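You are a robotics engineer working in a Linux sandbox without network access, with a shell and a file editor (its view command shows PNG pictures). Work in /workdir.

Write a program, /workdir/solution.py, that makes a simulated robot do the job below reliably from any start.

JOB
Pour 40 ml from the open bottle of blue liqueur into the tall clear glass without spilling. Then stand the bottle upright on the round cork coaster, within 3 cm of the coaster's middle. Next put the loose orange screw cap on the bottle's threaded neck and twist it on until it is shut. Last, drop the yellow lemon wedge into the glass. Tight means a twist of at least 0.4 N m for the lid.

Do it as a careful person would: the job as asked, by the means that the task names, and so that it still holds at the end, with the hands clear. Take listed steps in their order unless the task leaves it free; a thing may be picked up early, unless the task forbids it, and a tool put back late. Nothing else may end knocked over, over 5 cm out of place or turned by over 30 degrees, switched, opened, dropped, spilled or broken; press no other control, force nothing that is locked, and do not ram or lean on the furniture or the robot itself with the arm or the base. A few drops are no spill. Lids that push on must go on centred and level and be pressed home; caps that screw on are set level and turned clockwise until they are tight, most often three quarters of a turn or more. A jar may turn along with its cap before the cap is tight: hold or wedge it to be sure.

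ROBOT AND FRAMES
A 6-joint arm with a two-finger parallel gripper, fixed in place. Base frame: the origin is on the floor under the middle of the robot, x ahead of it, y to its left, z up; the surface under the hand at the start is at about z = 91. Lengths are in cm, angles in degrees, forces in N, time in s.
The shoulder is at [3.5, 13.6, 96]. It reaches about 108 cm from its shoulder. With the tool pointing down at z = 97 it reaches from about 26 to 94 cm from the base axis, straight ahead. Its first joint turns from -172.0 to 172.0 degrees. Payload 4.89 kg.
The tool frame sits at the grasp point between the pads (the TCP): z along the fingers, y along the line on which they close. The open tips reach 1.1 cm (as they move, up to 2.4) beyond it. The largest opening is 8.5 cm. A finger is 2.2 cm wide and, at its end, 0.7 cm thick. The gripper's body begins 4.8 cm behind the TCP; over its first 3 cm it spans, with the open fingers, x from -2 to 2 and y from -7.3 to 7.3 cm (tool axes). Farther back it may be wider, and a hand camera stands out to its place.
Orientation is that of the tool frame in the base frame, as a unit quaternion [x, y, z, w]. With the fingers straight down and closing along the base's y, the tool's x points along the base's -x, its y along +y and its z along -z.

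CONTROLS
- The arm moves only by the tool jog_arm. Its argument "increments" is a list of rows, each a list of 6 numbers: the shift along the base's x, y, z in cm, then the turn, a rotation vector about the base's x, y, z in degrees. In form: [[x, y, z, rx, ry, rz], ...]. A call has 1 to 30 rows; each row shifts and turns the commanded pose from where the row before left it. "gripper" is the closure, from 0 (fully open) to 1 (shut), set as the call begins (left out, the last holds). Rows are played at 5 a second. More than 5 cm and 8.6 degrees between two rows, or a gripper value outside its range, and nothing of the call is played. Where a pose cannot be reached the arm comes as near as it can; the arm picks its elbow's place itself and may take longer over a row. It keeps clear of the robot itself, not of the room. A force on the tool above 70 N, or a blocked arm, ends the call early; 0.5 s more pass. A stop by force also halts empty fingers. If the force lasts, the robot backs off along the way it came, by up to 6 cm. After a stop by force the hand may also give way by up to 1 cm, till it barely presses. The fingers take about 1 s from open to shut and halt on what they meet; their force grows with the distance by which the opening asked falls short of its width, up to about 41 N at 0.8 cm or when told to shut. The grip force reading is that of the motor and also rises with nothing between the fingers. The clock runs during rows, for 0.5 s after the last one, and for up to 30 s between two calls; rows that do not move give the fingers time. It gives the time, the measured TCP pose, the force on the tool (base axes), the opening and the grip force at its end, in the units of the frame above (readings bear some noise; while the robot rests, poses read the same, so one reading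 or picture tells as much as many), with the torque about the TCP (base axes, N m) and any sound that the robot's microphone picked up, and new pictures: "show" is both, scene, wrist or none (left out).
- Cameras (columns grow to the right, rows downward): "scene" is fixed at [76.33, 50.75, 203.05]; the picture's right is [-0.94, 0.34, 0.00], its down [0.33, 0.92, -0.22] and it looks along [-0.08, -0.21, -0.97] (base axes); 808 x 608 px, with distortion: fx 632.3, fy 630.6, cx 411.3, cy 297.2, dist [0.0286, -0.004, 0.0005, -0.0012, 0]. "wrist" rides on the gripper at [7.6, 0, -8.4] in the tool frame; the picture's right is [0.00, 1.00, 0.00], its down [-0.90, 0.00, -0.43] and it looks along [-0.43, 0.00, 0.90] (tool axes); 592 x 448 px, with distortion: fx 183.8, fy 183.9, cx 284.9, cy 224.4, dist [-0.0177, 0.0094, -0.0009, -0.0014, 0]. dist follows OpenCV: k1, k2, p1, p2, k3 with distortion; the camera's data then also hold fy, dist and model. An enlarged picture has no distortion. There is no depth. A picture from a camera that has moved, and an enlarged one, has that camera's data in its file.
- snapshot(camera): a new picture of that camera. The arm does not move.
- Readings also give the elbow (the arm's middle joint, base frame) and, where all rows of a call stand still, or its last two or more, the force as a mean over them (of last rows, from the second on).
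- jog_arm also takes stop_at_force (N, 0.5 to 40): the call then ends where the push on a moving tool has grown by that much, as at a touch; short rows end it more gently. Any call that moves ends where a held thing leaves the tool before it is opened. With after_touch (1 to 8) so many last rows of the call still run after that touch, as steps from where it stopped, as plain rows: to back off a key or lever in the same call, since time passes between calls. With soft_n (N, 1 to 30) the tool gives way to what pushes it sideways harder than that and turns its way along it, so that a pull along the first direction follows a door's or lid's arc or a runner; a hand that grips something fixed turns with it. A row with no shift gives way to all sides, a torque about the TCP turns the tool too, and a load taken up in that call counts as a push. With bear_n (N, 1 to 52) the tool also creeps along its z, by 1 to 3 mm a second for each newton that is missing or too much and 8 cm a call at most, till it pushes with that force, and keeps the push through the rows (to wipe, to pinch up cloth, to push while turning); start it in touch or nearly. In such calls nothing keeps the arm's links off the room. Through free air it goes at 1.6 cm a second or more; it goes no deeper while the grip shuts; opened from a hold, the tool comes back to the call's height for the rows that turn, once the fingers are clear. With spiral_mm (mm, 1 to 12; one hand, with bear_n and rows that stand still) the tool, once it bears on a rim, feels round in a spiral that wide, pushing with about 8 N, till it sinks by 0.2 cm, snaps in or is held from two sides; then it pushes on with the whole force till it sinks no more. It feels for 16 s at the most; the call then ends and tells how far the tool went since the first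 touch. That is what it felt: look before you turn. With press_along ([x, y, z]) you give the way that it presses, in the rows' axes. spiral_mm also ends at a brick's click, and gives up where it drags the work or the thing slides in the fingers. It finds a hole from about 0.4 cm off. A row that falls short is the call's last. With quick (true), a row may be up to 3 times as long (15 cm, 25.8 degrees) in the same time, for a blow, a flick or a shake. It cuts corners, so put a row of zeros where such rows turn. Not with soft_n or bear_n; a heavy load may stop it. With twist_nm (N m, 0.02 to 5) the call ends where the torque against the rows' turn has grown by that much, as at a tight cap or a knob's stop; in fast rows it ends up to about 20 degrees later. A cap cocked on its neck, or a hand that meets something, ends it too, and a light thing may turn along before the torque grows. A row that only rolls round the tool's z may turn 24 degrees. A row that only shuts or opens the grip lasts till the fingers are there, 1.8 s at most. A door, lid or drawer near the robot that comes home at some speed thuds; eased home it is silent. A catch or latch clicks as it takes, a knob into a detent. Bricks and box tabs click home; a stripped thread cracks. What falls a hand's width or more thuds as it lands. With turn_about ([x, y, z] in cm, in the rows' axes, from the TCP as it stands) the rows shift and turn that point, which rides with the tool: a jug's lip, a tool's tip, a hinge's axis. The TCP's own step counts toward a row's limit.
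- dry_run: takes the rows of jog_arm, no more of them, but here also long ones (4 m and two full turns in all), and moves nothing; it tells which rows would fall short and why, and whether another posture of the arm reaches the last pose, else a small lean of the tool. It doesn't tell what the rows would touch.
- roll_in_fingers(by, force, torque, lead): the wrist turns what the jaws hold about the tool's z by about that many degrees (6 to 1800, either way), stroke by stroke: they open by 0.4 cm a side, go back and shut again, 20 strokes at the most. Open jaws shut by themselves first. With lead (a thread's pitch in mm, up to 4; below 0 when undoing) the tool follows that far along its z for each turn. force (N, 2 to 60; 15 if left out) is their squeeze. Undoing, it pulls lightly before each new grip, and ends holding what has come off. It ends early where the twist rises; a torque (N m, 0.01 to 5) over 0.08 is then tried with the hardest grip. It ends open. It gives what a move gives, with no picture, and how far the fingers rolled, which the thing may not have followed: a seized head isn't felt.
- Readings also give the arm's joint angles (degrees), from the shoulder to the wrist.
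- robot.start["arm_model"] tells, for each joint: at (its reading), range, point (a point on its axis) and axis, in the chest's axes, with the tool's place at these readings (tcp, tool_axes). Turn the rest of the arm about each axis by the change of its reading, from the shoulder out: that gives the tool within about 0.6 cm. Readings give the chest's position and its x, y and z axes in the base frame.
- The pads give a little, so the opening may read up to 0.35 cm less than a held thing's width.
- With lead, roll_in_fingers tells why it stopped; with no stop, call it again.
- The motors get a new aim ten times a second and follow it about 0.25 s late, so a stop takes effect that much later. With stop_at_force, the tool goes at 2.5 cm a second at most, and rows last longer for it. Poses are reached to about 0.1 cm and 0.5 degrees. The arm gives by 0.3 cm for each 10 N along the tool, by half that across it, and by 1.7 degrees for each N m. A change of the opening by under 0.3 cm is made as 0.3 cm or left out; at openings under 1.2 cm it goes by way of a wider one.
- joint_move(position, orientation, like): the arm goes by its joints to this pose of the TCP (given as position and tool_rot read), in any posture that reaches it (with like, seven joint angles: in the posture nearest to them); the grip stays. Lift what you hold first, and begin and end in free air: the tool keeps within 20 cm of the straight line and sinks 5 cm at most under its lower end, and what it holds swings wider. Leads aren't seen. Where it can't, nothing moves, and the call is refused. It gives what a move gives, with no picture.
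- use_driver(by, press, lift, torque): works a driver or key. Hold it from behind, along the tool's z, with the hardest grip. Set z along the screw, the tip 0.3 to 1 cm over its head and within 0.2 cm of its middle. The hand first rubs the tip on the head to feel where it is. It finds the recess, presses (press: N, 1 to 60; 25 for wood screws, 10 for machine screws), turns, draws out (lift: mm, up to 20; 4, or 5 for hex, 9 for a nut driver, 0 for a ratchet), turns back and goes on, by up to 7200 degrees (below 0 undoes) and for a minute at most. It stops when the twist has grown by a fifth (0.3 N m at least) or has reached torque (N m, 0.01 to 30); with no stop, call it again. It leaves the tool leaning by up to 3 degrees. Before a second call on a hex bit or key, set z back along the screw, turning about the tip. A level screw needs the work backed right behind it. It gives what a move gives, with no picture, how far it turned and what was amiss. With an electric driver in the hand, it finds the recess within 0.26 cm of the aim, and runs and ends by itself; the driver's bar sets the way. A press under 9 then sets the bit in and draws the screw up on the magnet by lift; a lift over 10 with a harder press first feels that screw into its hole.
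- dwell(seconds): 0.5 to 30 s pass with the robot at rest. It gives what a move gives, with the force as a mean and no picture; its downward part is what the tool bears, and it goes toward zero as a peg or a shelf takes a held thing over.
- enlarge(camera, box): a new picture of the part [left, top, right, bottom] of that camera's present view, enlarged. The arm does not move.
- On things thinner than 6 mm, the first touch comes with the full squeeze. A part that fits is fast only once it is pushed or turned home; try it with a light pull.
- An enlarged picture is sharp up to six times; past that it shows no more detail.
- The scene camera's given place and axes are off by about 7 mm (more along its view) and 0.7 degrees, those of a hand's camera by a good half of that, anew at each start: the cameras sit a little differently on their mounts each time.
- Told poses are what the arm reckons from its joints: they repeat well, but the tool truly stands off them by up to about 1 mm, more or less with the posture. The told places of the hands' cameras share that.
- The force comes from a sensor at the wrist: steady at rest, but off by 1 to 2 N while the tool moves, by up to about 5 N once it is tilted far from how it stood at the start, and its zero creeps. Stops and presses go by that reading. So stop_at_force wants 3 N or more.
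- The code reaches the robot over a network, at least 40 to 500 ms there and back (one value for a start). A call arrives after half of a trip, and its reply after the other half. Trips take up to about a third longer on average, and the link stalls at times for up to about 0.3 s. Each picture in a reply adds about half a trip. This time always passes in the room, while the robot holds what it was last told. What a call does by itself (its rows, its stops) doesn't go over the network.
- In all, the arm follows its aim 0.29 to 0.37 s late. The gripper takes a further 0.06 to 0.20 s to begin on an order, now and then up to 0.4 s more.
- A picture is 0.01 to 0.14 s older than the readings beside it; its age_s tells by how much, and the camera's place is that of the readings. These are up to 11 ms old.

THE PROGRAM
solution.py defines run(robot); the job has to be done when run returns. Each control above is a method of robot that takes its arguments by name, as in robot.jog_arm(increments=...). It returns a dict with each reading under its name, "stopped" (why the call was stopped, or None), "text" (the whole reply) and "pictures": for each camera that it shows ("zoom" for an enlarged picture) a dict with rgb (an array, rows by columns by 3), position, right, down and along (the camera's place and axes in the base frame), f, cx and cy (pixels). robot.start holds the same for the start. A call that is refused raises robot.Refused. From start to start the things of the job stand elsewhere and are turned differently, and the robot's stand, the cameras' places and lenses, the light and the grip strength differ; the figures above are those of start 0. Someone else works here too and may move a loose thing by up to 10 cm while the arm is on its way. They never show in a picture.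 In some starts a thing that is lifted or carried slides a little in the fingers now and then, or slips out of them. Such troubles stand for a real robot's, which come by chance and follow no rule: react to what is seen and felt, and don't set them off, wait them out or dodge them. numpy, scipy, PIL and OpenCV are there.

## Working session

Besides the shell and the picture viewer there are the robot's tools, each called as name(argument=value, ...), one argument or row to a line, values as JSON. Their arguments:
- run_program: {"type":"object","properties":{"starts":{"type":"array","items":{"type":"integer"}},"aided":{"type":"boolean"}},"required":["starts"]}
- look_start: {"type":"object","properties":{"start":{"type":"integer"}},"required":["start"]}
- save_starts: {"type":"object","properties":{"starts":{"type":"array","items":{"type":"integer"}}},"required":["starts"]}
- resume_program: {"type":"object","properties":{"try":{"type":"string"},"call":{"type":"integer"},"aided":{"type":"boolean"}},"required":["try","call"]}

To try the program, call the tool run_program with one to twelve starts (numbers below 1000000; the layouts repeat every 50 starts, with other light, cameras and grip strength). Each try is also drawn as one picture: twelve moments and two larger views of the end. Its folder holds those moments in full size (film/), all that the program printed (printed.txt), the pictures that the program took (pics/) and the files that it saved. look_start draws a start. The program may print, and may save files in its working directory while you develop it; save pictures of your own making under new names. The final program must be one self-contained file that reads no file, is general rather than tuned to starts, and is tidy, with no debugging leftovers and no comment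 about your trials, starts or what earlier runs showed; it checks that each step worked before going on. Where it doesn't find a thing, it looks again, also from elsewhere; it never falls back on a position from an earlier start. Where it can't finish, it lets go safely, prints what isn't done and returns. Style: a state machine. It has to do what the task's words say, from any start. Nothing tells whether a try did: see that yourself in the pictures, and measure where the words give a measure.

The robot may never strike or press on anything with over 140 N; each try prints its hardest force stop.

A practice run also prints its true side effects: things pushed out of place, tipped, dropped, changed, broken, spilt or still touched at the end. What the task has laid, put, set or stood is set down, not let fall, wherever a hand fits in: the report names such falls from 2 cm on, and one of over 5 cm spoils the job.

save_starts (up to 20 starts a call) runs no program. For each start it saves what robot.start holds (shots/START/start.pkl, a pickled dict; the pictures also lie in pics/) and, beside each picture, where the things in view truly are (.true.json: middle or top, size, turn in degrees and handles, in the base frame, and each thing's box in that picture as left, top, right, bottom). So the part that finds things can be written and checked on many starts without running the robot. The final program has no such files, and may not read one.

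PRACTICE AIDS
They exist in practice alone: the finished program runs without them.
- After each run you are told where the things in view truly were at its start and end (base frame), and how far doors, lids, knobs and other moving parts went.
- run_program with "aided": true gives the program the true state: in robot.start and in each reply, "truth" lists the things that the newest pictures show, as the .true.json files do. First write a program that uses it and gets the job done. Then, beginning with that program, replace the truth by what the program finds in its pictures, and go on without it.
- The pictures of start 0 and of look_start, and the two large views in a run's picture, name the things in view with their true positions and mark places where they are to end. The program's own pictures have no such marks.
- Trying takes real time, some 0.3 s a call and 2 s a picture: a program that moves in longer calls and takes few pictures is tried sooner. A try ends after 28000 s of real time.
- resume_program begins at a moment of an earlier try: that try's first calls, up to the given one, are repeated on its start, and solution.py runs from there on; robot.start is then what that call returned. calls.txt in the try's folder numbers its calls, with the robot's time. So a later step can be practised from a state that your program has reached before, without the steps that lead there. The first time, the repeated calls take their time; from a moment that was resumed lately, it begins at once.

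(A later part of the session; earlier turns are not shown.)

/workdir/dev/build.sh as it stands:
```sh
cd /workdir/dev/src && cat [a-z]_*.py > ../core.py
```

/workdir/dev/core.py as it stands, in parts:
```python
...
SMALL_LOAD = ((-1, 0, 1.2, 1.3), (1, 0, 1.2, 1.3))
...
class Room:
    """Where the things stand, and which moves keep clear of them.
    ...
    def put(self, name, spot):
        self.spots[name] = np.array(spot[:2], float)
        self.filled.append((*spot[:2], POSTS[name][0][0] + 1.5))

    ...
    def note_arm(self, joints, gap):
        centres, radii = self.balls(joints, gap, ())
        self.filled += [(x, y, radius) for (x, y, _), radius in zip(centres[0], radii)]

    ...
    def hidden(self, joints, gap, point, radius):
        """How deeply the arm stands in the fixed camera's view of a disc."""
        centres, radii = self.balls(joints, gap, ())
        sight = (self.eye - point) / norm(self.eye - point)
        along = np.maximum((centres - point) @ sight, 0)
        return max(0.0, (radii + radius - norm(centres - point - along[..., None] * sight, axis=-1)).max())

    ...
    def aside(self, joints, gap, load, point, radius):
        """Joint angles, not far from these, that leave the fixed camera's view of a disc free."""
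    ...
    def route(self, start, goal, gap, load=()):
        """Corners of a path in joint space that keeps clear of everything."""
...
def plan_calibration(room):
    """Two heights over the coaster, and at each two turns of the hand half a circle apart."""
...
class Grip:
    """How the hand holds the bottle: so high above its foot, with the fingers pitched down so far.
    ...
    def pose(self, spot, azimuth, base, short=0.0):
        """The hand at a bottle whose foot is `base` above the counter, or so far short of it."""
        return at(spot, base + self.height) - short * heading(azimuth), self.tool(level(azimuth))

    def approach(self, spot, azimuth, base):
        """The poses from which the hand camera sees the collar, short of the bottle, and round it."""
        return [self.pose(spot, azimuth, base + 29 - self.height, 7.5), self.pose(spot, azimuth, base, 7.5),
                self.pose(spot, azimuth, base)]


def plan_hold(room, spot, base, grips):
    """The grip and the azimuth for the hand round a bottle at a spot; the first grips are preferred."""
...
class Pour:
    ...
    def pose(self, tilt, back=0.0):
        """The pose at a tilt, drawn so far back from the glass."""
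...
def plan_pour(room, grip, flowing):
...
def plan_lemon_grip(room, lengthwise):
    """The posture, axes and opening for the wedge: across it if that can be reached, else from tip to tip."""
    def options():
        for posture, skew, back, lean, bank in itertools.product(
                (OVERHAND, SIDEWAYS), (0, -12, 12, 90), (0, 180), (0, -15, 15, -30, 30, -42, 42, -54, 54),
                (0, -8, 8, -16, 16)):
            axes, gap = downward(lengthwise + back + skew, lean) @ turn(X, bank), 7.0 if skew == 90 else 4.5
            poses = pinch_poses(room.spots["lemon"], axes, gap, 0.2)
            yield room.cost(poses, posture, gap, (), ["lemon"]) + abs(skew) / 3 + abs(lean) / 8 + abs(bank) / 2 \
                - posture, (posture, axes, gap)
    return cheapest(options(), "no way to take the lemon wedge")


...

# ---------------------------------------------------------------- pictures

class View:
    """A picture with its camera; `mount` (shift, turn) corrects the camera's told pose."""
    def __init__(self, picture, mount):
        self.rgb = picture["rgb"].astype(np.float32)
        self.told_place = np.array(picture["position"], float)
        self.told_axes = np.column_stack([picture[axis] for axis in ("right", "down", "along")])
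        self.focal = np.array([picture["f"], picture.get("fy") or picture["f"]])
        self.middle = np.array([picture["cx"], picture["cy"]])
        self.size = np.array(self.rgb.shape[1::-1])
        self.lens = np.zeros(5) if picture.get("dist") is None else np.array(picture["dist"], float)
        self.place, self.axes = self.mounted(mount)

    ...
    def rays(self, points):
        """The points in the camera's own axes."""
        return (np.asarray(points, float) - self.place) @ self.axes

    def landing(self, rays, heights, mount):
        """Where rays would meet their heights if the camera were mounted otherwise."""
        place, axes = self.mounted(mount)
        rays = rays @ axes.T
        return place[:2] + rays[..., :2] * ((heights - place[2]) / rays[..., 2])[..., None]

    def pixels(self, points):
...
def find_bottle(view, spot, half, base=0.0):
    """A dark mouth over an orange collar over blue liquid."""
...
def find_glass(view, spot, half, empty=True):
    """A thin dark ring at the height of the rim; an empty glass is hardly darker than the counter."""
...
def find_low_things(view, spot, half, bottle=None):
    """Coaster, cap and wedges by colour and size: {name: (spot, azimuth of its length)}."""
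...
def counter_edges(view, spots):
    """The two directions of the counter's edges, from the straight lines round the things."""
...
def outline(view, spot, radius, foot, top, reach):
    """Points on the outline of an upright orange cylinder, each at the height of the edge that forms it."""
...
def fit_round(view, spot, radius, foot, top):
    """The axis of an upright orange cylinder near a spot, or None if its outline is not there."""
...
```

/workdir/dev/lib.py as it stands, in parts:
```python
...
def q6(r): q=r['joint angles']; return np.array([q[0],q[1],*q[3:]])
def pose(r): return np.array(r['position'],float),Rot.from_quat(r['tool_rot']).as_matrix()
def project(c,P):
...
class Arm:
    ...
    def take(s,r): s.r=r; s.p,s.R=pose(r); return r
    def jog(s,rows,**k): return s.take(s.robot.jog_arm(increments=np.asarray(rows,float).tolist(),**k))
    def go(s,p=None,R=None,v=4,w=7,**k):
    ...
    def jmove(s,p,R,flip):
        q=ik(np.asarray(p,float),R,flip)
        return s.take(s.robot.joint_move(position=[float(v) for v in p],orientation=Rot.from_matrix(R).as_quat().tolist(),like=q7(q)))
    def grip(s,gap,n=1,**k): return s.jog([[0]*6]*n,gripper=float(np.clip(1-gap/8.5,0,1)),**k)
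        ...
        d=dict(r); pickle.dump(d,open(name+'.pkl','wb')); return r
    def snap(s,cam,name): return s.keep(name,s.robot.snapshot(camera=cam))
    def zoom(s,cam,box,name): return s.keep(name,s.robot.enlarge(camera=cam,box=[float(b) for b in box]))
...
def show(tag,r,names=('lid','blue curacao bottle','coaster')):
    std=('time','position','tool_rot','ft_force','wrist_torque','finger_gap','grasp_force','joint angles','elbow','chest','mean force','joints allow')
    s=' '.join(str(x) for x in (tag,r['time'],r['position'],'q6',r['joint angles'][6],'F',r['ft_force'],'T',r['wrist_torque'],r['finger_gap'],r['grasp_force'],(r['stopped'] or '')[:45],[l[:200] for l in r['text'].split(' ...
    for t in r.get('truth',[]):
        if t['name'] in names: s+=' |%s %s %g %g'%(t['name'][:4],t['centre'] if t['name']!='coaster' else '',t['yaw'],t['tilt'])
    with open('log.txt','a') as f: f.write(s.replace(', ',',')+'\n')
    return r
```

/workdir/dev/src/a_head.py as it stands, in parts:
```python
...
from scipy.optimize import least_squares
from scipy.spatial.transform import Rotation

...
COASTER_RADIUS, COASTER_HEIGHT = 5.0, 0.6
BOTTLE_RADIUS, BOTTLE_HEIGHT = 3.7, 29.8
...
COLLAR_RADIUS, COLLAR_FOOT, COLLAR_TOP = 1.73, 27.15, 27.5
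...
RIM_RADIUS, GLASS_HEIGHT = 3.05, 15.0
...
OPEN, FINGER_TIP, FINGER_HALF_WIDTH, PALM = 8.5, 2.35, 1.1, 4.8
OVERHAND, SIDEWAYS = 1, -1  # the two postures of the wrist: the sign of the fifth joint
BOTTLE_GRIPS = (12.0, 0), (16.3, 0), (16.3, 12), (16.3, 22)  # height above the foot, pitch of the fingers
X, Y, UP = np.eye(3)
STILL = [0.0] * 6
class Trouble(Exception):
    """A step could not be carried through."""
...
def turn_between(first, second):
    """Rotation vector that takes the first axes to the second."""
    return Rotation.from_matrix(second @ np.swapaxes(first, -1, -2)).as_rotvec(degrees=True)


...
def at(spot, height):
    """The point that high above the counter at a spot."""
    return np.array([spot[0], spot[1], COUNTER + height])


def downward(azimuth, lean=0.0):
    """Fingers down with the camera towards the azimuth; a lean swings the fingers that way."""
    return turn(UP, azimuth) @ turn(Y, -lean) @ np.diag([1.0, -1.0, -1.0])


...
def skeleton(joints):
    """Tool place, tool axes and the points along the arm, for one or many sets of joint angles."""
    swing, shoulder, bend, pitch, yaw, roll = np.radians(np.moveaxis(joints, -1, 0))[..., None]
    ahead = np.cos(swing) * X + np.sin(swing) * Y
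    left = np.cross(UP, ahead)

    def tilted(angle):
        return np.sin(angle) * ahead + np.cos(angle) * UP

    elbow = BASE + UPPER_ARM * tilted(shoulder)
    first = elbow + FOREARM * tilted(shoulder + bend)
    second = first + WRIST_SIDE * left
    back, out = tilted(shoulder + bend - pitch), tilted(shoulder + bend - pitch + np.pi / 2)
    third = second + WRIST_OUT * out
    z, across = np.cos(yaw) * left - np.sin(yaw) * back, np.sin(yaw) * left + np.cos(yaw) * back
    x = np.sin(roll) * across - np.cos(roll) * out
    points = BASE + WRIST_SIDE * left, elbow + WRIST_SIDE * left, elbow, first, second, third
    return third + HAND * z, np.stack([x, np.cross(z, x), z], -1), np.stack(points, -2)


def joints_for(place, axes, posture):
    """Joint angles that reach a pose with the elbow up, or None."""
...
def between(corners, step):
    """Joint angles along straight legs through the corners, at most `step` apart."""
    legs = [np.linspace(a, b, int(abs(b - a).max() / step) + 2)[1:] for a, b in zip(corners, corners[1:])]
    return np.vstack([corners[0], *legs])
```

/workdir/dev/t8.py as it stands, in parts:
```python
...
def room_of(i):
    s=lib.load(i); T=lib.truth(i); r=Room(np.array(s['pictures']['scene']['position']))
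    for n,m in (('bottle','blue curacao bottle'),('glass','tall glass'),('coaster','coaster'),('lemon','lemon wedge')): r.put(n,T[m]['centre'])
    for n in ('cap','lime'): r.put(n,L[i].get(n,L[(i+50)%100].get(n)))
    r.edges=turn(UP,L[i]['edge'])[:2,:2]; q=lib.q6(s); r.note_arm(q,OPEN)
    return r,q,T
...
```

```bash
cd /workdir; cat > dev/src/d_robot.py <<'E'
# ---------------------------------------------------------------- arm and cameras

class Arm:
    """The robot's moves, and its newest readings."""

    def __init__(self, robot):
        self.robot = robot
        self.note(robot.start)

    def note(self, reply):
        self.time, self.stopped, self.gap = reply["time"], bool(reply["stopped"]), reply["finger_gap"]
        self.place = np.array(reply["position"], float)
        self.axes = Rotation.from_quat(reply["tool_rot"]).as_matrix()
        self.joints = np.delete(np.array(reply["joint angles"], float), 2)
        self.force = np.array(reply.get("mean force", reply["ft_force"]), float)
        self.torque = np.array(reply["wrist_torque"], float)

    def jog(self, rows, **options):
        self.note(self.robot.jog_arm(increments=np.asarray(rows, float).tolist(), **options))

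    def rest(self, seconds):
        self.note(self.robot.dwell(seconds=seconds))

    def open_to(self, gap):
        self.jog([STILL] * 3, gripper=float(1 - gap / OPEN))

    def glide(self, places, axes, speed, **options):
        """Pass through poses, easing in and out, at `speed` cm a row; an unasked stop is trouble."""
        places = np.vstack([self.place, places])
        turns = Rotation.from_matrix([self.axes, *axes])
        angles = np.degrees((turns[1:] * turns[:-1].inv()).magnitude())
        marks = np.r_[0, np.cumsum(np.maximum(norm(np.diff(places, axis=0), axis=1), angles / 1.75) / speed + 1e-6)]
        ends = np.linspace(0, marks[-1], int(marks[-1] / 26) + 2)
        for first, last in zip(ends, ends[1:]):
            count = int(last - first) + 4
            pace = np.minimum(np.minimum(np.arange(count) + 1, count - np.arange(count)), 4)
            stops = np.minimum(first + (last - first) * np.cumsum(pace) / pace.sum(), marks[-1])
            way = np.column_stack([np.interp(stops, marks, column) for column in places.T])
            turning = np.array([self.axes, *Slerp(marks, turns)(stops).as_matrix()])
            self.jog(np.hstack([np.diff(way, axis=0, prepend=[self.place]), turn_between(turning[:-1], turning[1:])]),
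                     **options)
            if self.stopped and options:
                return
            if self.stopped or norm(self.place - way[-1]) > 1.5:
                raise Trouble("the arm was held up")

    def line(self, place, axes=None, speed=3.0, **options):
        self.glide([place], [self.axes if axes is None else axes], speed, **options)

    def settle(self, place, axes):
        """Go straight to a pose and take out what is left of the miss."""
        self.line(place, axes)
        if norm(place - self.place) > 0.08 or norm(turn_between(self.axes, axes)) > 0.4:
            self.line(place, axes)

    def touch(self, shift, force, speed=0.4):
        """Move until something is touched; tells whether it was."""
        self.line(self.place + shift, speed=speed, stop_at_force=force)
        return self.stopped

    def follow(self, corners, speed):
        """Follow a path in joint space. Where the wrist changes its posture, the joints are driven directly."""
        path = between(corners, 2.0)
        while len(path):
            posture = np.sign(self.joints[4])
            across = np.flatnonzero(path[:, 4] * posture < 0)
            if not len(across):
                return self.glide(*skeleton(path)[:2], speed)
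            plain = np.flatnonzero(abs(path[:, 4]) > 12)
            before, after = plain[plain < across[0]].max(initial=0), plain[plain >= across[0]].min(initial=len(path) - 1)
            self.glide(*skeleton(path[:before + 1])[:2], speed)
            place, axes, _ = skeleton(path[after])
            self.note(self.robot.joint_move(position=place.tolist(),
                                            orientation=Rotation.from_matrix(axes).as_quat().tolist(),
                                            like=np.insert(path[after], 2, 0).tolist()))
            if self.stopped or abs(self.joints - path[after]).max() > 10:
                raise Trouble("the wrist did not change its posture")
            path = path[after + 1:]


class Camera:
    """One of the two cameras, with the correction of its mount."""

    def __init__(self, arm, name):
        self.arm, self.name, self.mount = arm, name, np.zeros(6)
        self.first = View(arm.robot.start["pictures"][name], self.mount)
        self.first_tool = arm.place, arm.axes

    def snapshot(self):
        return View(self.arm.robot.snapshot(camera=self.name)["pictures"][self.name], self.mount)

    def close_up(self, point, radius):
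        """An enlarged picture round a point."""
        if self.name == "wrist":
            point = self.first_tool[0] + self.first_tool[1] @ ((point - self.arm.place) @ self.arm.axes)
        ball = self.first.pixels(point + radius * np.vstack([np.eye(3), -np.eye(3)]))
        size = self.first.size
        half = size * np.clip((np.ptp(ball, axis=0) / size).max() * 0.55, 1 / 12, 1 / 2)
        middle = np.clip(self.first.pixels(point), half, size - half)
        box = np.r_[middle - half, middle + half].round().tolist()
        return View(self.arm.robot.enlarge(camera=self.name, box=box)["pictures"]["zoom"], self.mount)


def fit_hand_mount(sightings, spot):
    """The mount that brings the coaster's outlines, seen in pairs from opposite sides, onto one circle a pair."""
    def misses(values):
        mount, centres = values[:6], values[6:].reshape(-1, 2)
        errors = [mount / np.repeat([0.3, 0.35], 3), (centres[0] - centres[1]) / 0.05]
        for view, points, pair in sightings:
            landed = view.landing(view.rays(points), points[:, 2], mount)
            errors.append((norm(landed - centres[pair], axis=1) - COASTER_RADIUS) / 0.05)
        return np.concatenate(errors)

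    fit = least_squares(misses, np.r_[np.zeros(6), spot, spot], loss="soft_l1")
    return fit.x[:6], fit.x[6:8], 0.05 * np.median(abs(fit.fun))


def fit_scene_mount(view, seen, true):
    """The least correction of the fixed camera's mount that puts a point where it truly is."""
    def misses(mount):
        return np.r_[mount / np.repeat([0.7, 0.7], 3), (view.landing(view.rays(seen), seen[2], mount) - true) / 0.05]
    return least_squares(misses, np.zeros(6)).x


E
sed -i 's/^from scipy.spatial.transform import Rotation$/from scipy.spatial.transform import Rotation, Slerp/' dev/src/a_head.py
cat > dev/wrap.py <<'E'
"""dev harness: logs every call with the truth, checkpoints the job's state"""
import sys,os,pickle,json,time,traceback,importlib.util
import numpy as np
np.set_printoptions(precision=2,suppress=True,linewidth=220)
SH={'blue curacao bottle':'bottle','tall glass':'glass','coaster':'coaster','lemon wedge':'lemon','lid':'cap','lime wedge':'lime'}
def log(*a):
    with open('log.txt','a') as f: f.write(' '.join(str(x) for x in a)+'\n')
class Proxy:
    def __init__(s,robot,n=0):
        s._r=robot; s.start=robot.start; s.Refused=robot.Refused; s.n=n; s.T={}; s.shown={}; s.pics=0; s.see(robot.start)
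    def see(s,r):
        out=''
        for t in r.get('truth') or []:
            k=SH.get(t['name'],t['name']); s.T[k]=t; v=np.r_[t['centre'],t['yaw'],t['tilt']]; o=s.shown.get(k)
            if o is None or abs(v-o)[:3].max()>0.25 or abs(v-o)[3:].max()>2:
                s.shown[k]=v; out+=' |%s %s y%g t%g'%(k,','.join('%.1f'%x for x in v[:3]),v[3],v[4])
        return out
    def __getattr__(s,name):
        if name.startswith('_'): raise AttributeError(name)
        f=getattr(s._r,name)
        def call(**k):
            try: r=f(**k)
            except Exception as e: log('  REFUSED',name,str(e)[:200]); raise
            s.n+=1; o={a:(round(b,2) if isinstance(b,float) else b) for a,b in k.items() if a not in('increments','position','orientation','like','box')}
            line='  #%d %s%s%s'%(s.n,name[:5],len(k['increments']) if 'increments' in k else '',' '+str(o).replace("'",'').replace(' ','') if o else '')
            if 'position' in r and name!='snapshot': line+=(' t%.1f p%s F%s T%s g%s'%(r['time'],r['position'],r.get('mean force',r['ft_force']),r['wrist_torque'],r['finger_gap'])).replace(', ',',')
            if r.get('stopped'): line+=' STOP '+r['stopped'][:50]
            std=('time','position','tool_rot','ft_force','wrist_torque','finger_gap','grasp_force','joint angles','elbow','chest','mean force','joints allow')
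            ex=[l[:160] for l in r['text'].split('\n') if l and l!=r.get('stopped') and not l.startswith(std)] if not r.get('pictures') else []
            for c,p in (r.get('pictures') or {}).items():
                import cv2
                os.makedirs('v',exist_ok=True); d={a:b for a,b in p.items() if a!='rgb'}; d['png']=cv2.imencode('.png',p['rgb'])[1].tobytes(); d['truth']=dict(s.T,**{SH.get(t['name']):t for t in r.get('truth') or []}); d['state']=getattr(s,'state',None)
                job=getattr(s,'job',None)
                if job: d['mount']=(job.hand if k.get('camera')=='wrist' else job.scene).mount.copy(); d['tool']=(job.arm.place,job.arm.axes); d['spots']=dict(job.room.spots)
                pickle.dump(d,open('v/%03d.pkl'%s.n,'wb'))
            log(line,*ex,s.see(r))
            return r
        return call
def run(robot,resume=None,stop=None,hook=None):
    spec=importlib.util.spec_from_file_location('core','/workdir/dev/core.py'); core=importlib.util.module_from_spec(spec); sys.modules['core']=core; spec.loader.exec_module(core)
    P=Proxy(robot); core.dbg=lambda *a: log('   >',*a); core.TRUE=P.T
    if resume:
        class U(pickle.Unpickler):
            def persistent_load(s,i): return P
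        P.n,name,job=U(open('/workdir/runs/%s/ck_%s.pkl'%resume,'rb')).load(); job.arm.robot=P
    else: job,name=core.Job(P),'survey'
    P.job=job
    if hook: hook(core,job,P)
    step=core.Job.step
    def stepped(self,name):
        class K(pickle.Pickler):
            def persistent_id(s,o): return 1 if o is P else None
        K(open('ck_%d.pkl'%P.n,'wb')).dump((P.n,name,self)); log('STATE',name,'call',P.n); P.state=name
        if name==stop: return None
        return step(self,name)
    core.Job.step=stepped
    try: job.run(name)
    except Exception: log(traceback.format_exc()); print(traceback.format_exc()[-1500:])
E
cat > dev/src/e_job.py <<'E'
# ---------------------------------------------------------------- the job

HEIGHTS = {"bottle": BOTTLE_HEIGHT, "glass": GLASS_HEIGHT, "coaster": 0.6, "cap": 1.2, "lemon": 1.2, "lime": 1.2}


class Job:
    """A state machine: each state is a method that returns the name of the next one."""

    def __init__(self, robot):
        self.arm = Arm(robot)
        self.scene, self.hand = Camera(self.arm, "scene"), Camera(self.arm, "wrist")
        self.room = Room(self.scene.first.place)
        self.room.note_arm(self.arm.joints, OPEN)
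        self.seen = {}  # where the fixed camera last saw each thing that stands on the counter
        self.lengthwise = 0.0  # azimuth of the lemon wedge
        self.holding, self.grip = None, None
        self.base = 0.0  # height of the bottle's foot above the counter
        self.poured = 0.0

    def run(self, state):
        while state:
            state = self.step(state)

    def step(self, state):
        return getattr(self, state)()

    # ------------------------------------------------------------ looking

    def find(self, view, name, spot, half):
        if name == "bottle":
            return find_bottle(view, spot, half, self.base)
        if name == "glass":
            return find_glass(view, spot, half, not self.poured)
        spot, lengthwise = find_low_things(view, spot, half + 5, self.room.spots.get("bottle")).get(name, (None, 0))
        if name == "lemon" and spot is not None:
            self.lengthwise = lengthwise
        return spot

    def top(self, name):
        return at(self.room.spots[name], HEIGHTS[name] + self.base * (name == "bottle"))

    def watch(self):
        """Look at all that stands on the counter; returns the names of the things that have been moved."""
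        view, moved = self.scene.snapshot(), []
        for name, before in self.seen.items():
            if self.room.hidden(self.arm.joints, self.arm.gap, self.top(name), 0.0) < 1.0:
                spot = self.find(view, name, before, 14)
                if spot is not None and norm(spot - before) > 1.2:
                    dbg("moved", name, before, spot)
                    self.seen[name] = spot
                    self.room.put(name, spot)
                    moved.append(name)
        return moved

    # ------------------------------------------------------------ moving

    def load(self):
        return self.grip.load() if self.holding == "bottle" else SMALL_LOAD if self.holding else ()

    def go(self, joints):
        corners = self.room.route(self.arm.joints, joints, self.arm.gap, self.load())
        self.arm.follow(corners, 3.0 if self.holding else 4.4)

    def travel(self, pose, posture):
        joints = joints_for(*pose, posture)
        if joints is None:
            raise Trouble("a pose is out of reach")
        self.go(joints)

    def stand_aside(self, point, radius):
        self.go(self.room.aside(self.arm.joints, self.arm.gap, self.load(), point, radius))

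    # ------------------------------------------------------------ states

    def survey(self):
        view = self.scene.first
        middle = at(view.place, 0)[:2]
        for name in HEIGHTS:
            spot = self.find(view, name, (62, 25), 60)
            if spot is not None:
                self.seen[name] = spot
                self.room.put(name, spot)
        self.room.edges = counter_edges(view, list(self.seen.values()))
        dbg(self.seen)
        return "calibrate"

    def calibrate(self):
        places, azimuth = plan_calibration(self.room)
        self.travel((places[0], downward(azimuth)), OVERHAND)
        spot = self.find(self.hand.snapshot(), "coaster", self.room.spots["coaster"], 14)
        shift = np.r_[spot - self.room.spots["coaster"], 0]
        dbg("shift", shift)
        sightings = []
        for pair, roll in ((0, 0), (1, 0), (1, 180), (0, 180)):
            if pair and roll:
                self.arm.jog([[0, 0, 0, 0, 0, -20]] * 9)
            self.arm.line(places[pair] + shift, downward(azimuth - roll))
            self.arm.rest(0.5)
            view = self.hand.close_up(at(spot, COASTER_HEIGHT), COASTER_RADIUS + 1.5)
            centre = spot
            for reach in (2.0, 0.8):
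                points = outline(view, centre, COASTER_RADIUS, 0.0, COASTER_HEIGHT, reach)
                centre = least_squares(lambda c: norm(points[:, :2] - c, axis=1) - COASTER_RADIUS, centre, loss="cauchy", f_scale=0.2).x
            sightings.append((view, points, pair))
            dbg(len(points), centre)
        self.hand.mount, spot, miss = fit_hand_mount(sightings, spot)
        dbg("mount", self.hand.mount, spot, miss, TRUE.get("coaster", {}).get("centre"))
        self.room.put("coaster", spot)
        self.stand_aside(self.top("coaster"), 10)
        view = self.scene.snapshot()
        seen = self.find(view, "coaster", self.seen["coaster"], 14)
        self.scene.mount = fit_scene_mount(view, at(seen, 1.2), spot)
        for name, old in self.seen.items():
            point = at(old, HEIGHTS[name])
            self.seen[name] = view.landing(view.rays(point), point[2], self.scene.mount)
            self.room.spots[name] = self.seen[name]
        self.watch()
        dbg(self.scene.mount, {k: v - TRUE[k]["centre"][:2] for k, v in self.seen.items() if k in TRUE})
        return "take_bottle"

    def take_bottle(self):
        self.grip, azimuth = plan_hold(self.room, self.room.spots["bottle"], self.base, [Grip(*g) for g in BOTTLE_GRIPS])
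        self.travel(self.grip.approach(self.room.spots["bottle"], azimuth, self.base)[0], SIDEWAYS)
        if "bottle" in self.watch():
            return "take_bottle"
        view = self.hand.close_up(self.top("bottle") - 2 * UP, 5)
        dbg(find_bottle(view, self.room.spots["bottle"], 4, self.base))
        spot = fit_round(view, self.room.spots["bottle"], COLLAR_RADIUS, self.base + COLLAR_FOOT, self.base + COLLAR_TOP)
        dbg("collar", spot, TRUE.get("bottle", {}).get("centre"))
        spot = np.array(TRUE["bottle"]["centre"][:2])
        _, short, around = self.grip.approach(spot, azimuth, self.base)
        self.arm.line(*short)
        self.hand.snapshot()
        self.watch()
        self.arm.line(*around, speed=1.0)
        self.arm.rest(1.0)
        empty = self.arm.force[2]
        self.arm.open_to(0)
        self.arm.line(self.arm.place + 4 * UP, speed=1.0)
        self.arm.rest(1.0)
        self.weight = empty - self.arm.force[2]
        self.holding = "bottle"
        del self.seen["bottle"], self.room.spots["bottle"]
        dbg("weight", self.weight)
        return "aim"

    def aim(self):
        self.pour = pour = plan_pour(self.room, self.grip, 84.2 - 2.5 * (self.weight - 10.5))
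        self.travel(pour.pose(0, 16), SIDEWAYS)
        self.arm.glide(*zip(*[pour.pose(tilt, 16) for tilt in np.linspace(0, pour.flowing - 22, 12)]), 3.0)
        self.hand.snapshot()
        if "glass" in self.watch():
            self.arm.glide(*zip(*[pour.pose(tilt, 16) for tilt in np.linspace(pour.flowing - 22, 0, 12)]), 3.0)
            return "aim"
        view = self.hand.close_up(self.top("glass"), 5)
        dbg("rim", find_glass(view, self.room.spots["glass"], 4), TRUE.get("glass", {}).get("centre"))
        self.hand.close_up(at(self.room.spots["glass"], 2.5), 4.5)
        self.arm.line(*pour.pose(pour.flowing - 22))
        self.scene.close_up(self.top("glass"), 9)
        return "dose"
E
sh dev/build.sh; cat > solution.py <<'E'
import sys; sys.path.insert(0,'/workdir/dev')
import wrap
def run(robot): wrap.run(robot,stop='dose')
E
```

```text
(no output)
```

run_program(
  starts=[0,1,2,3],
  aided=true,
)

```text
start 0: the program ran to its end; ended at 6 s after 1 calls; force stops 0; side effects: none; picture: runs/029_start0/film.png
truly, at the start (base frame, cm): blue curacao bottle middle [72.6, 54.7, 105.9], turned 104.0 degrees; tall glass middle [84.8, 40.5, 98.5], turned -53.0 degrees; coaster middle [70.2, 26.2, 91.3], turned -139.0 degrees; lemon wedge middle [102.6, -4.5, 91.9], turned 110.0 degrees
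truly, at the end (base frame, cm): blue curacao bottle middle [72.6, 54.7, 105.9], turned 104.0 degrees; tall glass middle [84.8, 40.5, 98.5], turned -53.0 degrees; coaster middle [70.2, 26.2, 91.3], turned -139.0 degrees; lemon wedge middle [102.6, -4.5, 91.9], turned 110.0 degrees; lid middle [67.9, 11.3, 92.2], turned -135.0 degrees; lime wedge middle [101.9, 9.8, 91.9], turned -135.0 degrees
truly, parts that move: top bar sink unit drawer slides from 0 (shut) to 475 (open) mm: 0 at the start, 0 to 0 on the way, 0 at the end

           ~~~~~~~~~~~~~~~~~~~~^^
  File "/workdir/dev/core.py", line 881, in calibrate
    self.travel((places[0], downward(azimuth)), OVERHAND)
    ~~~~~~~~~~~^^^^^^^^^^^^^^^^^^^^^^^^^^^^^^^^^^^^^^^^^^
  File "/workdir/dev/core.py", line 860, in travel
    self.go(joints)
    ~~~~~~~^^^^^^^^
  File "/workdir/dev/core.py", line 854, in go
    self.arm.follow(corners, 3.0 if self.holding else 4.4)
    ~~~~~~~~~~~~~~~^^^^^^^^^^^^^^^^^^^^^^^^^^^^^^^^^^^^^^^
  File "/workdir/dev/core.py", line 736, in follow
    return self.glide(*skeleton(path)[:2], speed)
           ~~~~~~~~~~^^^^^^^^^^^^^^^^^^^^^^^^^^^^
  File "/workdir/dev/core.py", line 708, in glide
    self.jog(np.hstack([np.diff(way, axis=0, prepend=[self.place]), turn_between(turning[:-1], turning[1:])]),
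    ~~~~~~~~^^^^^^^^^^^^^^^^^^^^^^^^^^^^^^^^^^^^^^^^^^^^^^^^^^^^^^^^^^^^^^^^^^^^^^^^^^^^^^^^^^^^^^^^^^^^^^^^^^
             **options)
             ^^^^^^^^^^
  File "/workdir/dev/core.py", line 687, in jog
    self.note(self.robot.jog_arm(increments=np.asarray(rows, float).tolist(), **options))
              ~~~~~~~~~~~~~~~~~~^^^^^^^^^^^^^^^^^^^^^^^^^^^^^^^^^^^^^^^^^^^^^^^^^^^^^^^^
  File "/workdir/dev/wrap.py", line 36, in call
    log(line,*ex,s.see(r))
                 ~~~~~^^^
  File "/workdir/dev/wrap.py", line 14, in see
    k=SH.get(t['name'],t['name']); s.T[k]=t; v=np.r_[t['centre'],t['yaw'],t['tilt']]; o=s.shown.get(k)
                                                                 ~^^^^^^^
KeyError: 'yaw'

start 1: the program ran to its end; ended at 8 s after 3 calls; force stops 0; side effects: none; picture: runs/029_start1/film.png
truly, at the start (base frame, cm): blue curacao bottle middle [53.3, 46.3, 105.9], turned -65.0 degrees; tall glass middle [69.2, 2.6, 98.5], turned -24.0 degrees; coaster middle [68.8, 21.0, 91.3], turned 4.0 degrees; lemon wedge middle [72.4, -16.9, 91.9], turned -38.0 degrees
truly, at the end (base frame, cm): blue curacao bottle middle [53.3, 46.3, 105.9], turned -65.0 degrees; tall glass middle [69.2, 2.6, 98.5], turned -24.0 degrees; coaster middle [68.8, 21.0, 91.3], turned 4.0 degrees; lemon wedge middle [72.4, -16.9, 91.9], turned -38.0 degrees; lid middle [60.8, 11.3, 92.2], turned -135.0 degrees; lime wedge middle [83.3, -1.7, 91.9], turned -135.0 degrees; top bar sink unit drawer middle [48.7, 39.4, 78.6], slid to 0.0 (shut 0.0, open 47.5)
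truly, parts that move: top bar sink unit drawer slides from 0 (shut) to 475 (open) mm: 0 at the start, 0 to 0 on the way, 0 at the end
 = self.step(state)
  File "/workdir/dev/wrap.py", line 55, in stepped
    return step(self,name)
  File "/workdir/dev/core.py", line 817, in step
    return getattr(self, state)()
           ~~~~~~~~~~~~~~~~~~~~^^
  File "/workdir/dev/core.py", line 889, in calibrate
    self.arm.line(places[pair] + shift, downward(azimuth - roll))
    ~~~~~~~~~~~~~^^^^^^^^^^^^^^^^^^^^^^^^^^^^^^^^^^^^^^^^^^^^^^^^
  File "/workdir/dev/core.py", line 716, in line
    self.glide([place], [self.axes if axes is None else axes], speed, **options)
    ~~~~~~~~~~^^^^^^^^^^^^^^^^^^^^^^^^^^^^^^^^^^^^^^^^^^^^^^^^^^^^^^^^^^^^^^^^^^
  File "/workdir/dev/core.py", line 708, in glide
    self.jog(np.hstack([np.diff(way, axis=0, prepend=[self.place]), turn_between(turning[:-1], turning[1:])]),
    ~~~~~~~~^^^^^^^^^^^^^^^^^^^^^^^^^^^^^^^^^^^^^^^^^^^^^^^^^^^^^^^^^^^^^^^^^^^^^^^^^^^^^^^^^^^^^^^^^^^^^^^^^^
             **options)
             ^^^^^^^^^^
  File "/workdir/dev/core.py", line 687, in jog
    self.note(self.robot.jog_arm(increments=np.asarray(rows, float).tolist(), **options))
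              ~~~~~~~~~~~~~~~~~~^^^^^^^^^^^^^^^^^^^^^^^^^^^^^^^^^^^^^^^^^^^^^^^^^^^^^^^^
  File "/workdir/dev/wrap.py", line 36, in call
    log(line,*ex,s.see(r))
                 ~~~~~^^^
  File "/workdir/dev/wrap.py", line 14, in see
    k=SH.get(t['name'],t['name']); s.T[k]=t; v=np.r_[t['centre'],t['yaw'],t['tilt']]; o=s.shown.get(k)
                                                                 ~^^^^^^^
KeyError: 'yaw'

start 2: the program ran to its end; ended at 6 s after 1 calls; force stops 0; side effects: none; picture: runs/029_start2/film.png
truly, at the start (base frame, cm): blue curacao bottle middle [65.1, 57.6, 105.9], turned -161.0 degrees; tall glass middle [86.8, -2.9, 98.5], turned 151.0 degrees; coaster middle [58.6, 33.6, 91.3], turned 8.0 degrees; lemon wedge middle [58.6, -2.0, 91.9], turned -143.0 degrees; lid middle [46.0, 5.0, 92.2], turned 180.0 degrees
truly, at the end (base frame, cm): blue curacao bottle middle [65.1, 57.6, 105.9], turned -161.0 degrees; tall glass middle [86.8, -2.9, 98.5], turned 151.0 degrees; coaster middle [58.6, 33.6, 91.3], turned 8.0 degrees; lemon wedge middle [58.6, -2.0, 91.9], turned -143.0 degrees
truly, parts that move: top bar sink unit drawer slides from 0 (shut) to 475 (open) mm: 0 at the start, 0 to 0 on the way, 0 at the end

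           ~~~~~~~~~~~~~~~~~~~~^^
  File "/workdir/dev/core.py", line 881, in calibrate
    self.travel((places[0], downward(azimuth)), OVERHAND)
    ~~~~~~~~~~~^^^^^^^^^^^^^^^^^^^^^^^^^^^^^^^^^^^^^^^^^^
  File "/workdir/dev/core.py", line 860, in travel
    self.go(joints)
    ~~~~~~~^^^^^^^^
  File "/workdir/dev/core.py", line 854, in go
    self.arm.follow(corners, 3.0 if self.holding else 4.4)
    ~~~~~~~~~~~~~~~^^^^^^^^^^^^^^^^^^^^^^^^^^^^^^^^^^^^^^^
  File "/workdir/dev/core.py", line 736, in follow
    return self.glide(*skeleton(path)[:2], speed)
           ~~~~~~~~~~^^^^^^^^^^^^^^^^^^^^^^^^^^^^
  File "/workdir/dev/core.py", line 708, in glide
    self.jog(np.hstack([np.diff(way, axis=0, prepend=[self.place]), turn_between(turning[:-1], turning[1:])]),
    ~~~~~~~~^^^^^^^^^^^^^^^^^^^^^^^^^^^^^^^^^^^^^^^^^^^^^^^^^^^^^^^^^^^^^^^^^^^^^^^^^^^^^^^^^^^^^^^^^^^^^^^^^^
             **options)
             ^^^^^^^^^^
  File "/workdir/dev/core.py", line 687, in jog
    self.note(self.robot.jog_arm(increments=np.asarray(rows, float).tolist(), **options))
              ~~~~~~~~~~~~~~~~~~^^^^^^^^^^^^^^^^^^^^^^^^^^^^^^^^^^^^^^^^^^^^^^^^^^^^^^^^
  File "/workdir/dev/wrap.py", line 36, in call
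    log(line,*ex,s.see(r))
                 ~~~~~^^^
  File "/workdir/dev/wrap.py", line 14, in see
    k=SH.get(t['name'],t['name']); s.T[k]=t; v=np.r_[t['centre'],t['yaw'],t['tilt']]; o=s.shown.get(k)
                                                                 ~^^^^^^^
KeyError: 'yaw'

start 3: the program ran to its end; ended at 5 s after 1 calls; force stops 0; side effects: none; picture: runs/029_start3/film.png
truly, at the start (base frame, cm): blue curacao bottle middle [51.4, 47.9, 105.9], turned 116.0 degrees; tall glass middle [74.0, 28.1, 98.5], turned 41.0 degrees; coaster middle [59.0, 27.4, 91.3], turned 139.0 degrees; lemon wedge middle [75.2, 6.8, 91.9], turned 52.0 degrees
truly, at the end (base frame, cm): blue curacao bottle middle [51.4, 47.9, 105.9], turned 116.0 degrees; tall glass middle [74.0, 28.1, 98.5], turned 41.0 degrees; coaster middle [59.0, 27.4, 91.3], turned 139.0 degrees; lemon wedge middle [75.2, 6.8, 91.9], turned 52.0 degrees; lid middle [64.3, 14.9, 92.2], turned -135.0 degrees
truly, parts that move: top bar sink unit drawer slides from 0 (shut) to 475 (open) mm: 0 at the start, 0 to 0 on the way, 0 at the end

           ~~~~~~~~~~~~~~~~~~~~^^
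  File "/workdir/dev/core.py", line 881, in calibrate
    self.travel((places[0], downward(azimuth)), OVERHAND)
    ~~~~~~~~~~~^^^^^^^^^^^^^^^^^^^^^^^^^^^^^^^^^^^^^^^^^^
  File "/workdir/dev/core.py", line 860, in travel
    self.go(joints)
    ~~~~~~~^^^^^^^^
  File "/workdir/dev/core.py", line 854, in go
    self.arm.follow(corners, 3.0 if self.holding else 4.4)
    ~~~~~~~~~~~~~~~^^^^^^^^^^^^^^^^^^^^^^^^^^^^^^^^^^^^^^^
  File "/workdir/dev/core.py", line 736, in follow
    return self.glide(*skeleton(path)[:2], speed)
           ~~~~~~~~~~^^^^^^^^^^^^^^^^^^^^^^^^^^^^
  File "/workdir/dev/core.py", line 708, in glide
    self.jog(np.hstack([np.diff(way, axis=0, prepend=[self.place]), turn_between(turning[:-1], turning[1:])]),
    ~~~~~~~~^^^^^^^^^^^^^^^^^^^^^^^^^^^^^^^^^^^^^^^^^^^^^^^^^^^^^^^^^^^^^^^^^^^^^^^^^^^^^^^^^^^^^^^^^^^^^^^^^^
             **options)
             ^^^^^^^^^^
  File "/workdir/dev/core.py", line 687, in jog
    self.note(self.robot.jog_arm(increments=np.asarray(rows, float).tolist(), **options))
              ~~~~~~~~~~~~~~~~~~^^^^^^^^^^^^^^^^^^^^^^^^^^^^^^^^^^^^^^^^^^^^^^^^^^^^^^^^
  File "/workdir/dev/wrap.py", line 36, in call
    log(line,*ex,s.see(r))
                 ~~~~~^^^
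  File "/workdir/dev/wrap.py", line 14, in see
    k=SH.get(t['name'],t['name']); s.T[k]=t; v=np.r_[t['centre'],t['yaw'],t['tilt']]; o=s.shown.get(k)
                                                                 ~^^^^^^^
KeyError: 'yaw'
```

```bash
cd /workdir; sed -i "s/            k=SH.get(t\['name'\],t\['name'\]); s.T/            if t['name'] not in SH: continue\n            k=SH[t['name']]; s.T/; s/print(traceback.format_exc()\[-1500:\])/print('CRASH',traceback.format_exc()[-200:])/" dev/wrap.py; sed -n 12,17p dev/wrap.py
```

```text
        out=''
        for t in r.get('truth') or []:
            if t['name'] not in SH: continue
            k=SH[t['name']]; s.T[k]=t; v=np.r_[t['centre'],t['yaw'],t['tilt']]; o=s.shown.get(k)
            if o is None or abs(v-o)[:3].max()>0.25 or abs(v-o)[3:].max()>2:
                s.shown[k]=v; out+=' |%s %s y%g t%g'%(k,','.join('%.1f'%x for x in v[:3]),v[3],v[4])
```

run_program(
  starts=[0,1,2,3],
  aided=true,
)

```text
start 0: the program ran to its end; ended at 58 s after 39 calls; force stops 0; side effects: spare blue tipped; spare blue is still touched; picture: runs/030_start0/film.png
truly, at the start (base frame, cm): blue curacao bottle middle [72.6, 54.7, 105.9], turned 104.0 degrees; tall glass middle [84.8, 40.5, 98.5], turned -53.0 degrees; coaster middle [70.2, 26.2, 91.3], turned -139.0 degrees; lemon wedge middle [102.6, -4.5, 91.9], turned 110.0 degrees
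truly, at the end (base frame, cm): blue curacao bottle middle [91.7, 26.3, 108.9], turned 72.0 degrees; tall glass middle [84.8, 40.5, 98.5], turned -53.0 degrees; coaster middle [70.2, 26.2, 91.3], turned -139.0 degrees; lemon wedge middle [102.6, -4.5, 91.9], turned 110.0 degrees; lid middle [67.9, 11.3, 92.2], turned -135.0 degrees
truly, parts that move: top bar sink unit drawer slides from 0 (shut) to 475 (open) mm: 0 at the start, 0 to 0 on the way, 0 at the end

start 1: the program ran to its end; ended at 9 s after 5 calls; force stops 0; side effects: none; picture: runs/030_start1/film.png
truly, at the start (base frame, cm): blue curacao bottle middle [53.3, 46.3, 105.9], turned -65.0 degrees; tall glass middle [69.2, 2.6, 98.5], turned -24.0 degrees; coaster middle [68.8, 21.0, 91.3], turned 4.0 degrees; lemon wedge middle [72.4, -16.9, 91.9], turned -38.0 degrees
truly, at the end (base frame, cm): blue curacao bottle middle [53.3, 46.3, 105.9], turned -65.0 degrees; tall glass middle [69.2, 2.6, 98.5], turned -24.0 degrees; coaster middle [68.8, 21.0, 91.3], turned 4.0 degrees; lemon wedge middle [72.4, -16.9, 91.9], turned -38.0 degrees; lid middle [60.8, 11.3, 92.2], turned -135.0 degrees; lime wedge middle [83.3, -1.7, 91.9], turned -135.0 degrees; top bar sink unit drawer middle [48.7, 39.4, 78.6], slid to 0.0 (shut 0.0, open 47.5)
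truly, parts that move: top bar sink unit drawer slides from 0 (shut) to 475 (open) mm: 0 at the start, 0 to 0 on the way, 0 at the end
CRASH                                                                                                     ~~~~^^^^^^^^^^^^^^^^^^^^^^^^^^^^^^^^^^^^^^^^^^^^^^^^^^^^^^^^^^^
TypeError: keywords must be strings

start 2: the program ran to its end; ended at 59 s after 39 calls; force stops 0; side effects: spare blue tipped; spare blue is still touched; picture: runs/030_start2/film.png
truly, at the start (base frame, cm): blue curacao bottle middle [65.1, 57.6, 105.9], turned -161.0 degrees; tall glass middle [86.8, -2.9, 98.5], turned 151.0 degrees; coaster middle [58.6, 33.6, 91.3], turned 8.0 degrees; lemon wedge middle [58.6, -2.0, 91.9], turned -143.0 degrees; lid middle [46.0, 5.0, 92.2], turned 180.0 degrees
truly, at the end (base frame, cm): blue curacao bottle middle [85.3, 13.1, 109.6], turned 175.0 degrees; tall glass middle [86.8, -2.9, 98.5], turned 151.0 degrees; coaster middle [58.6, 33.6, 91.3], turned 8.0 degrees; lid middle [46.0, 5.0, 92.2], turned 180.0 degrees; lime wedge middle [66.8, -20.2, 91.9], turned 180.0 degrees
truly, parts that move: top bar sink unit drawer slides from 0 (shut) to 475 (open) mm: 0 at the start, 0 to 0 on the way, 0 at the end

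start 3: the program ran to its end; ended at 60 s after 39 calls; force stops 0; side effects: spare blue tipped; spare blue is still touched; picture: runs/030_start3/film.png
truly, at the start (base frame, cm): blue curacao bottle middle [51.4, 47.9, 105.9], turned 116.0 degrees; tall glass middle [74.0, 28.1, 98.5], turned 41.0 degrees; coaster middle [59.0, 27.4, 91.3], turned 139.0 degrees; lemon wedge middle [75.2, 6.8, 91.9], turned 52.0 degrees
truly, at the end (base frame, cm): blue curacao bottle middle [80.0, 13.4, 108.9], turned 74.0 degrees; tall glass middle [74.0, 28.1, 98.5], turned 41.0 degrees; coaster middle [59.0, 27.4, 91.3], turned 139.0 degrees; lemon wedge middle [75.2, 6.8, 91.9], turned 52.0 degrees; lid middle [64.3, 14.9, 92.2], turned -135.0 degrees; lime wedge middle [93.0, 0.1, 91.9], turned -135.0 degrees
truly, parts that move: top bar sink unit drawer slides from 0 (shut) to 475 (open) mm: 0 at the start, 0 to 0 on the way, 0 at the end
```

```bash
cd /workdir; sed -i "s/\*\*{SH.get(t\['name'\]):t for t in r.get('truth') or \[\]}/**{SH[t['name']]:t for t in r.get('truth') or [] if t['name'] in SH}/" dev/wrap.py; cut -c1-200 runs/030_start0/log.txt; grep -h '>' runs/030_start2/log.txt runs/030_start3/log.txt | cut -c1-260
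```

```text
STATE survey call 0
   > {'bottle': array([71.99, 54.38]), 'glass': array([84.05, 40.32]), 'coaster': array([69.65, 26.07]), 'cap': array([67.35, 10.72]), 'lemon': array([101.86,  -4.19]), 'lime': array([100.95,  10.03])
STATE calibrate call 0
  #1 jog_a12 t5.4 p[71.76,24.46,111.96] F[0.0,0.1,0.6] T[-0.03,0.0,0.02] g8.51  |cap 67.9,11.3,92.2 y-135 t0 |lime 101.9,9.8,91.9 y-135 t0
  #2 snaps {camera:wrist} 
   > shift [0.63 0.07 0.  ]
  #3 jog_a4 t7.1 p[72.43,24.54,112.0] F[0.0,-0.2,0.2] T[0.0,-0.02,0.02] g8.51 
  #4 dwell {seconds:0.5} t8.2 p[72.42,24.54,112.02] F[-0.13,-0.04,0.21] T[-0.02,0.0,0.01] g8.51 
  #5 enlar {camera:wrist} 
   > 90 [70.53 26.33]
  #6 jog_a8 t10.7 p[70.3,25.56,98.04] F[0.0,-0.1,0.6] T[0.01,0.01,0.02] g8.51 
  #7 dwell {seconds:0.5} t11.7 p[70.31,25.56,98.03] F[0.0,-0.1,0.46] T[0.0,-0.02,0.02] g8.51 
  #8 enlar {camera:wrist} 
   > 85 [69.91 25.91]
  #9 jog_a9 t14.4 p[70.31,25.56,98.03] F[0.0,0.1,-0.2] T[-0.02,0.02,0.03] g8.51 
  #10 jog_a4 t16.0 p[70.36,25.65,98.06] F[0.0,0.2,0.3] T[-0.03,0.01,0.01] g8.51 
  #11 dwell {seconds:0.5} t17.1 p[70.36,25.65,98.06] F[0.05,0.09,0.2] T[-0.02,0.0,0.01] g8.51 
  #12 enlar {camera:wrist} 
   > 84 [70.27 26.59]
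  #13 jog_a8 t19.6 p[72.43,24.48,111.93] F[-0.1,0.4,-0.4] T[-0.06,0.0,0.01] g8.51 
  #14 dwell {seconds:0.5} t20.7 p[72.43,24.51,111.92] F[-0.15,0.25,-0.26] T[-0.08,-0.01,0.01] g8.51 
  #15 enlar {camera:wrist} 
   > 90 [69.82 26.04]
   > mount [ 0.06  0.03 -1.24  0.15  0.08  0.02] [70.11 26.25] 0.014459318320441561 [70.2, 26.2, 91.3]
  #16 jog_a9 t23.6 p[60.65,12.76,131.01] F[0.1,-0.2,-0.1] T[0.03,0.03,0.0] g8.51 
  #17 snaps {camera:scene} 
  #18 snaps {camera:scene} 
   > [-0.09  0.06 -0.   -0.13 -0.17 -0.  ] {'bottle': array([-0.22, -0.19]), 'glass': array([-0.3 , -0.02]), 'coaster': array([-0.04,  0.04]), 'cap': array([-0.03, -0.39]), 'lemon': array([-0.21,  0.4
STATE take_bottle call 18
  #19 jog_a16 t28.2 p[51.71,47.04,133.15] F[2.0,-1.5,-1.7] T[0.21,-0.08,0.25] g8.51 
  #20 joint t29.7 p[55.49,52.05,134.52] F[1.6,-0.9,-1.7] T[0.14,-0.29,0.25] g8.51 
  #21 jog_a12 t32.8 p[66.59,49.69,119.96] F[0.3,1.1,-0.2] T[-0.11,-0.27,-0.16] g8.51 
  #22 snaps {camera:scene} 
  #23 enlar {camera:wrist} 
   > None
   > collar [72.56 54.62] [72.6, 54.7, 105.9]
  #24 jog_a9 t35.8 p[66.79,49.93,103.05] F[0.7,1.0,-0.5] T[-0.1,-0.29,-0.1] g8.51 
  #25 snaps {camera:wrist} 
  #26 snaps {camera:scene} 
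  #27 jog_a11 t39.1 p[72.64,54.75,103.02] F[0.2,1.0,-0.8] T[-0.07,-0.34,-0.16] g8.51 
  #28 dwell {seconds:1.0} t40.7 p[72.64,54.74,103.01] F[0.26,1.01,-0.65] T[-0.07,-0.34,-0.15] g8.51 
  #29 jog_a3 {gripper:1.0} t42.7 p[72.67,54.7,103.01] F[0.51,0.88,-0.7] T[-0.05,-0.33,-0.29] g7.3 
  #30 jog_a8 t45.0 p[72.7,54.82,106.87] F[0.4,1.3,-11.1] T[-0.06,-0.34,-0.19] g7.3  |bottle 72.7,54.8,109.8 y104 t0
  #31 dwell {seconds:1.0} t46.6 p[72.7,54.81,106.87] F[0.43,1.23,-11.05] T[-0.04,-0.36,-0.17] g7.3 
   > weight 10.4
STATE aim call 31
  #32 jog_a18 t51.1 p[78.69,16.72,107.66] F[-0.2,1.6,-10.1] T[-0.14,-0.23,-0.33] g7.3  |bottle 78.7,16.7,110.6 y92 t0
  #33 jog_a15 t54.9 p[78.76,16.82,107.45] F[0.3,1.8,-10.0] T[0.03,-0.15,-0.31] g7.3  |bottle 77.6,19.1,108.8 y72 t62
  #34 snaps {camera:wrist} 
  #35 snaps {camera:scene} 
  #36 enlar {camera:wrist} 
   > rim [84.64 40.52] [84.8, 40.5, 98.5]
  #37 enlar {camera:wrist} 
  #38 jog_a9 t58.1 p[92.89,24.04,107.57] F[-0.3,1.2,-10.4] T[0.04,-0.16,-0.26] g7.3  |bottle 91.7,26.3,108.9 y72 t63
  #39 enlar {camera:scene} 
STATE dose call 39
   > {'bottle': array([63.95, 58.33]), 'glass': array([85.38, -1.63]), 'coaster': array([57.11, 34.63]), 'cap': array([44.37,  5.7 ]), 'lemon': array([57.1 , -0.43]), 'lime': array([ 65.28, -18.25])}
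   > shift [ 1.24 -1.03  0.  ]
   > 90 [58.4  33.85]
   > 90 [58.43 33.81]
   > 88 [58.81 33.62]
   > 90 [58.86 33.59]
   > mount [-0.14 -0.08 -0.33 -0.35 -0.21 -0.08] [58.61 33.75] 0.016459155115565505 [58.6, 33.6, 91.3]
   > [-0.34 -0.1   0.03  0.21 -0.68  0.08] {'bottle': array([0.02, 0.01]), 'glass': array([0.13, 0.23]), 'coaster': array([0.04, 0.12]), 'cap': array([-0.05, -0.26]), 'lemon': array([0.09, 0.55])}
   > None
   > collar [65.17 57.73] [65.1, 57.6, 105.9]
   > weight 9.41
   > rim [87.03 -2.97] [86.8, -2.9, 98.5]
   > {'bottle': array([51.52, 47.97]), 'glass': array([74.07, 28.19]), 'coaster': array([59.08, 27.6 ]), 'cap': array([64.46, 14.62]), 'lemon': array([75.03,  7.12]), 'lime': array([92.64,  0.44])}
   > shift [-0.38 -0.42  0.  ]
   > 90 [59.12 27.43]
   > 90 [59.13 27.5 ]
   > 90 [58.57 27.24]
   > 90 [58.41 27.27]
   > mount [-0.   -0.33 -0.72 -0.28  0.34  0.1 ] [58.95 27.4 ] 0.01918205612278312 [59.0, 27.4, 91.3]
   > [ 0.02 -0.05  0.    0.09  0.04  0.01] {'bottle': array([ 0.03, -0.08]), 'glass': array([-0.03, -0.1 ]), 'coaster': array([-0.03, -0.01]), 'cap': array([ 0.04, -0.5 ]), 'lemon': array([-0.28,  0.09])}
   > None
   > collar [51.36 47.74] [51.4, 47.9, 105.9]
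   > weight 10.27
   > rim [73.55 27.66] [74.0, 28.1, 98.5]
```

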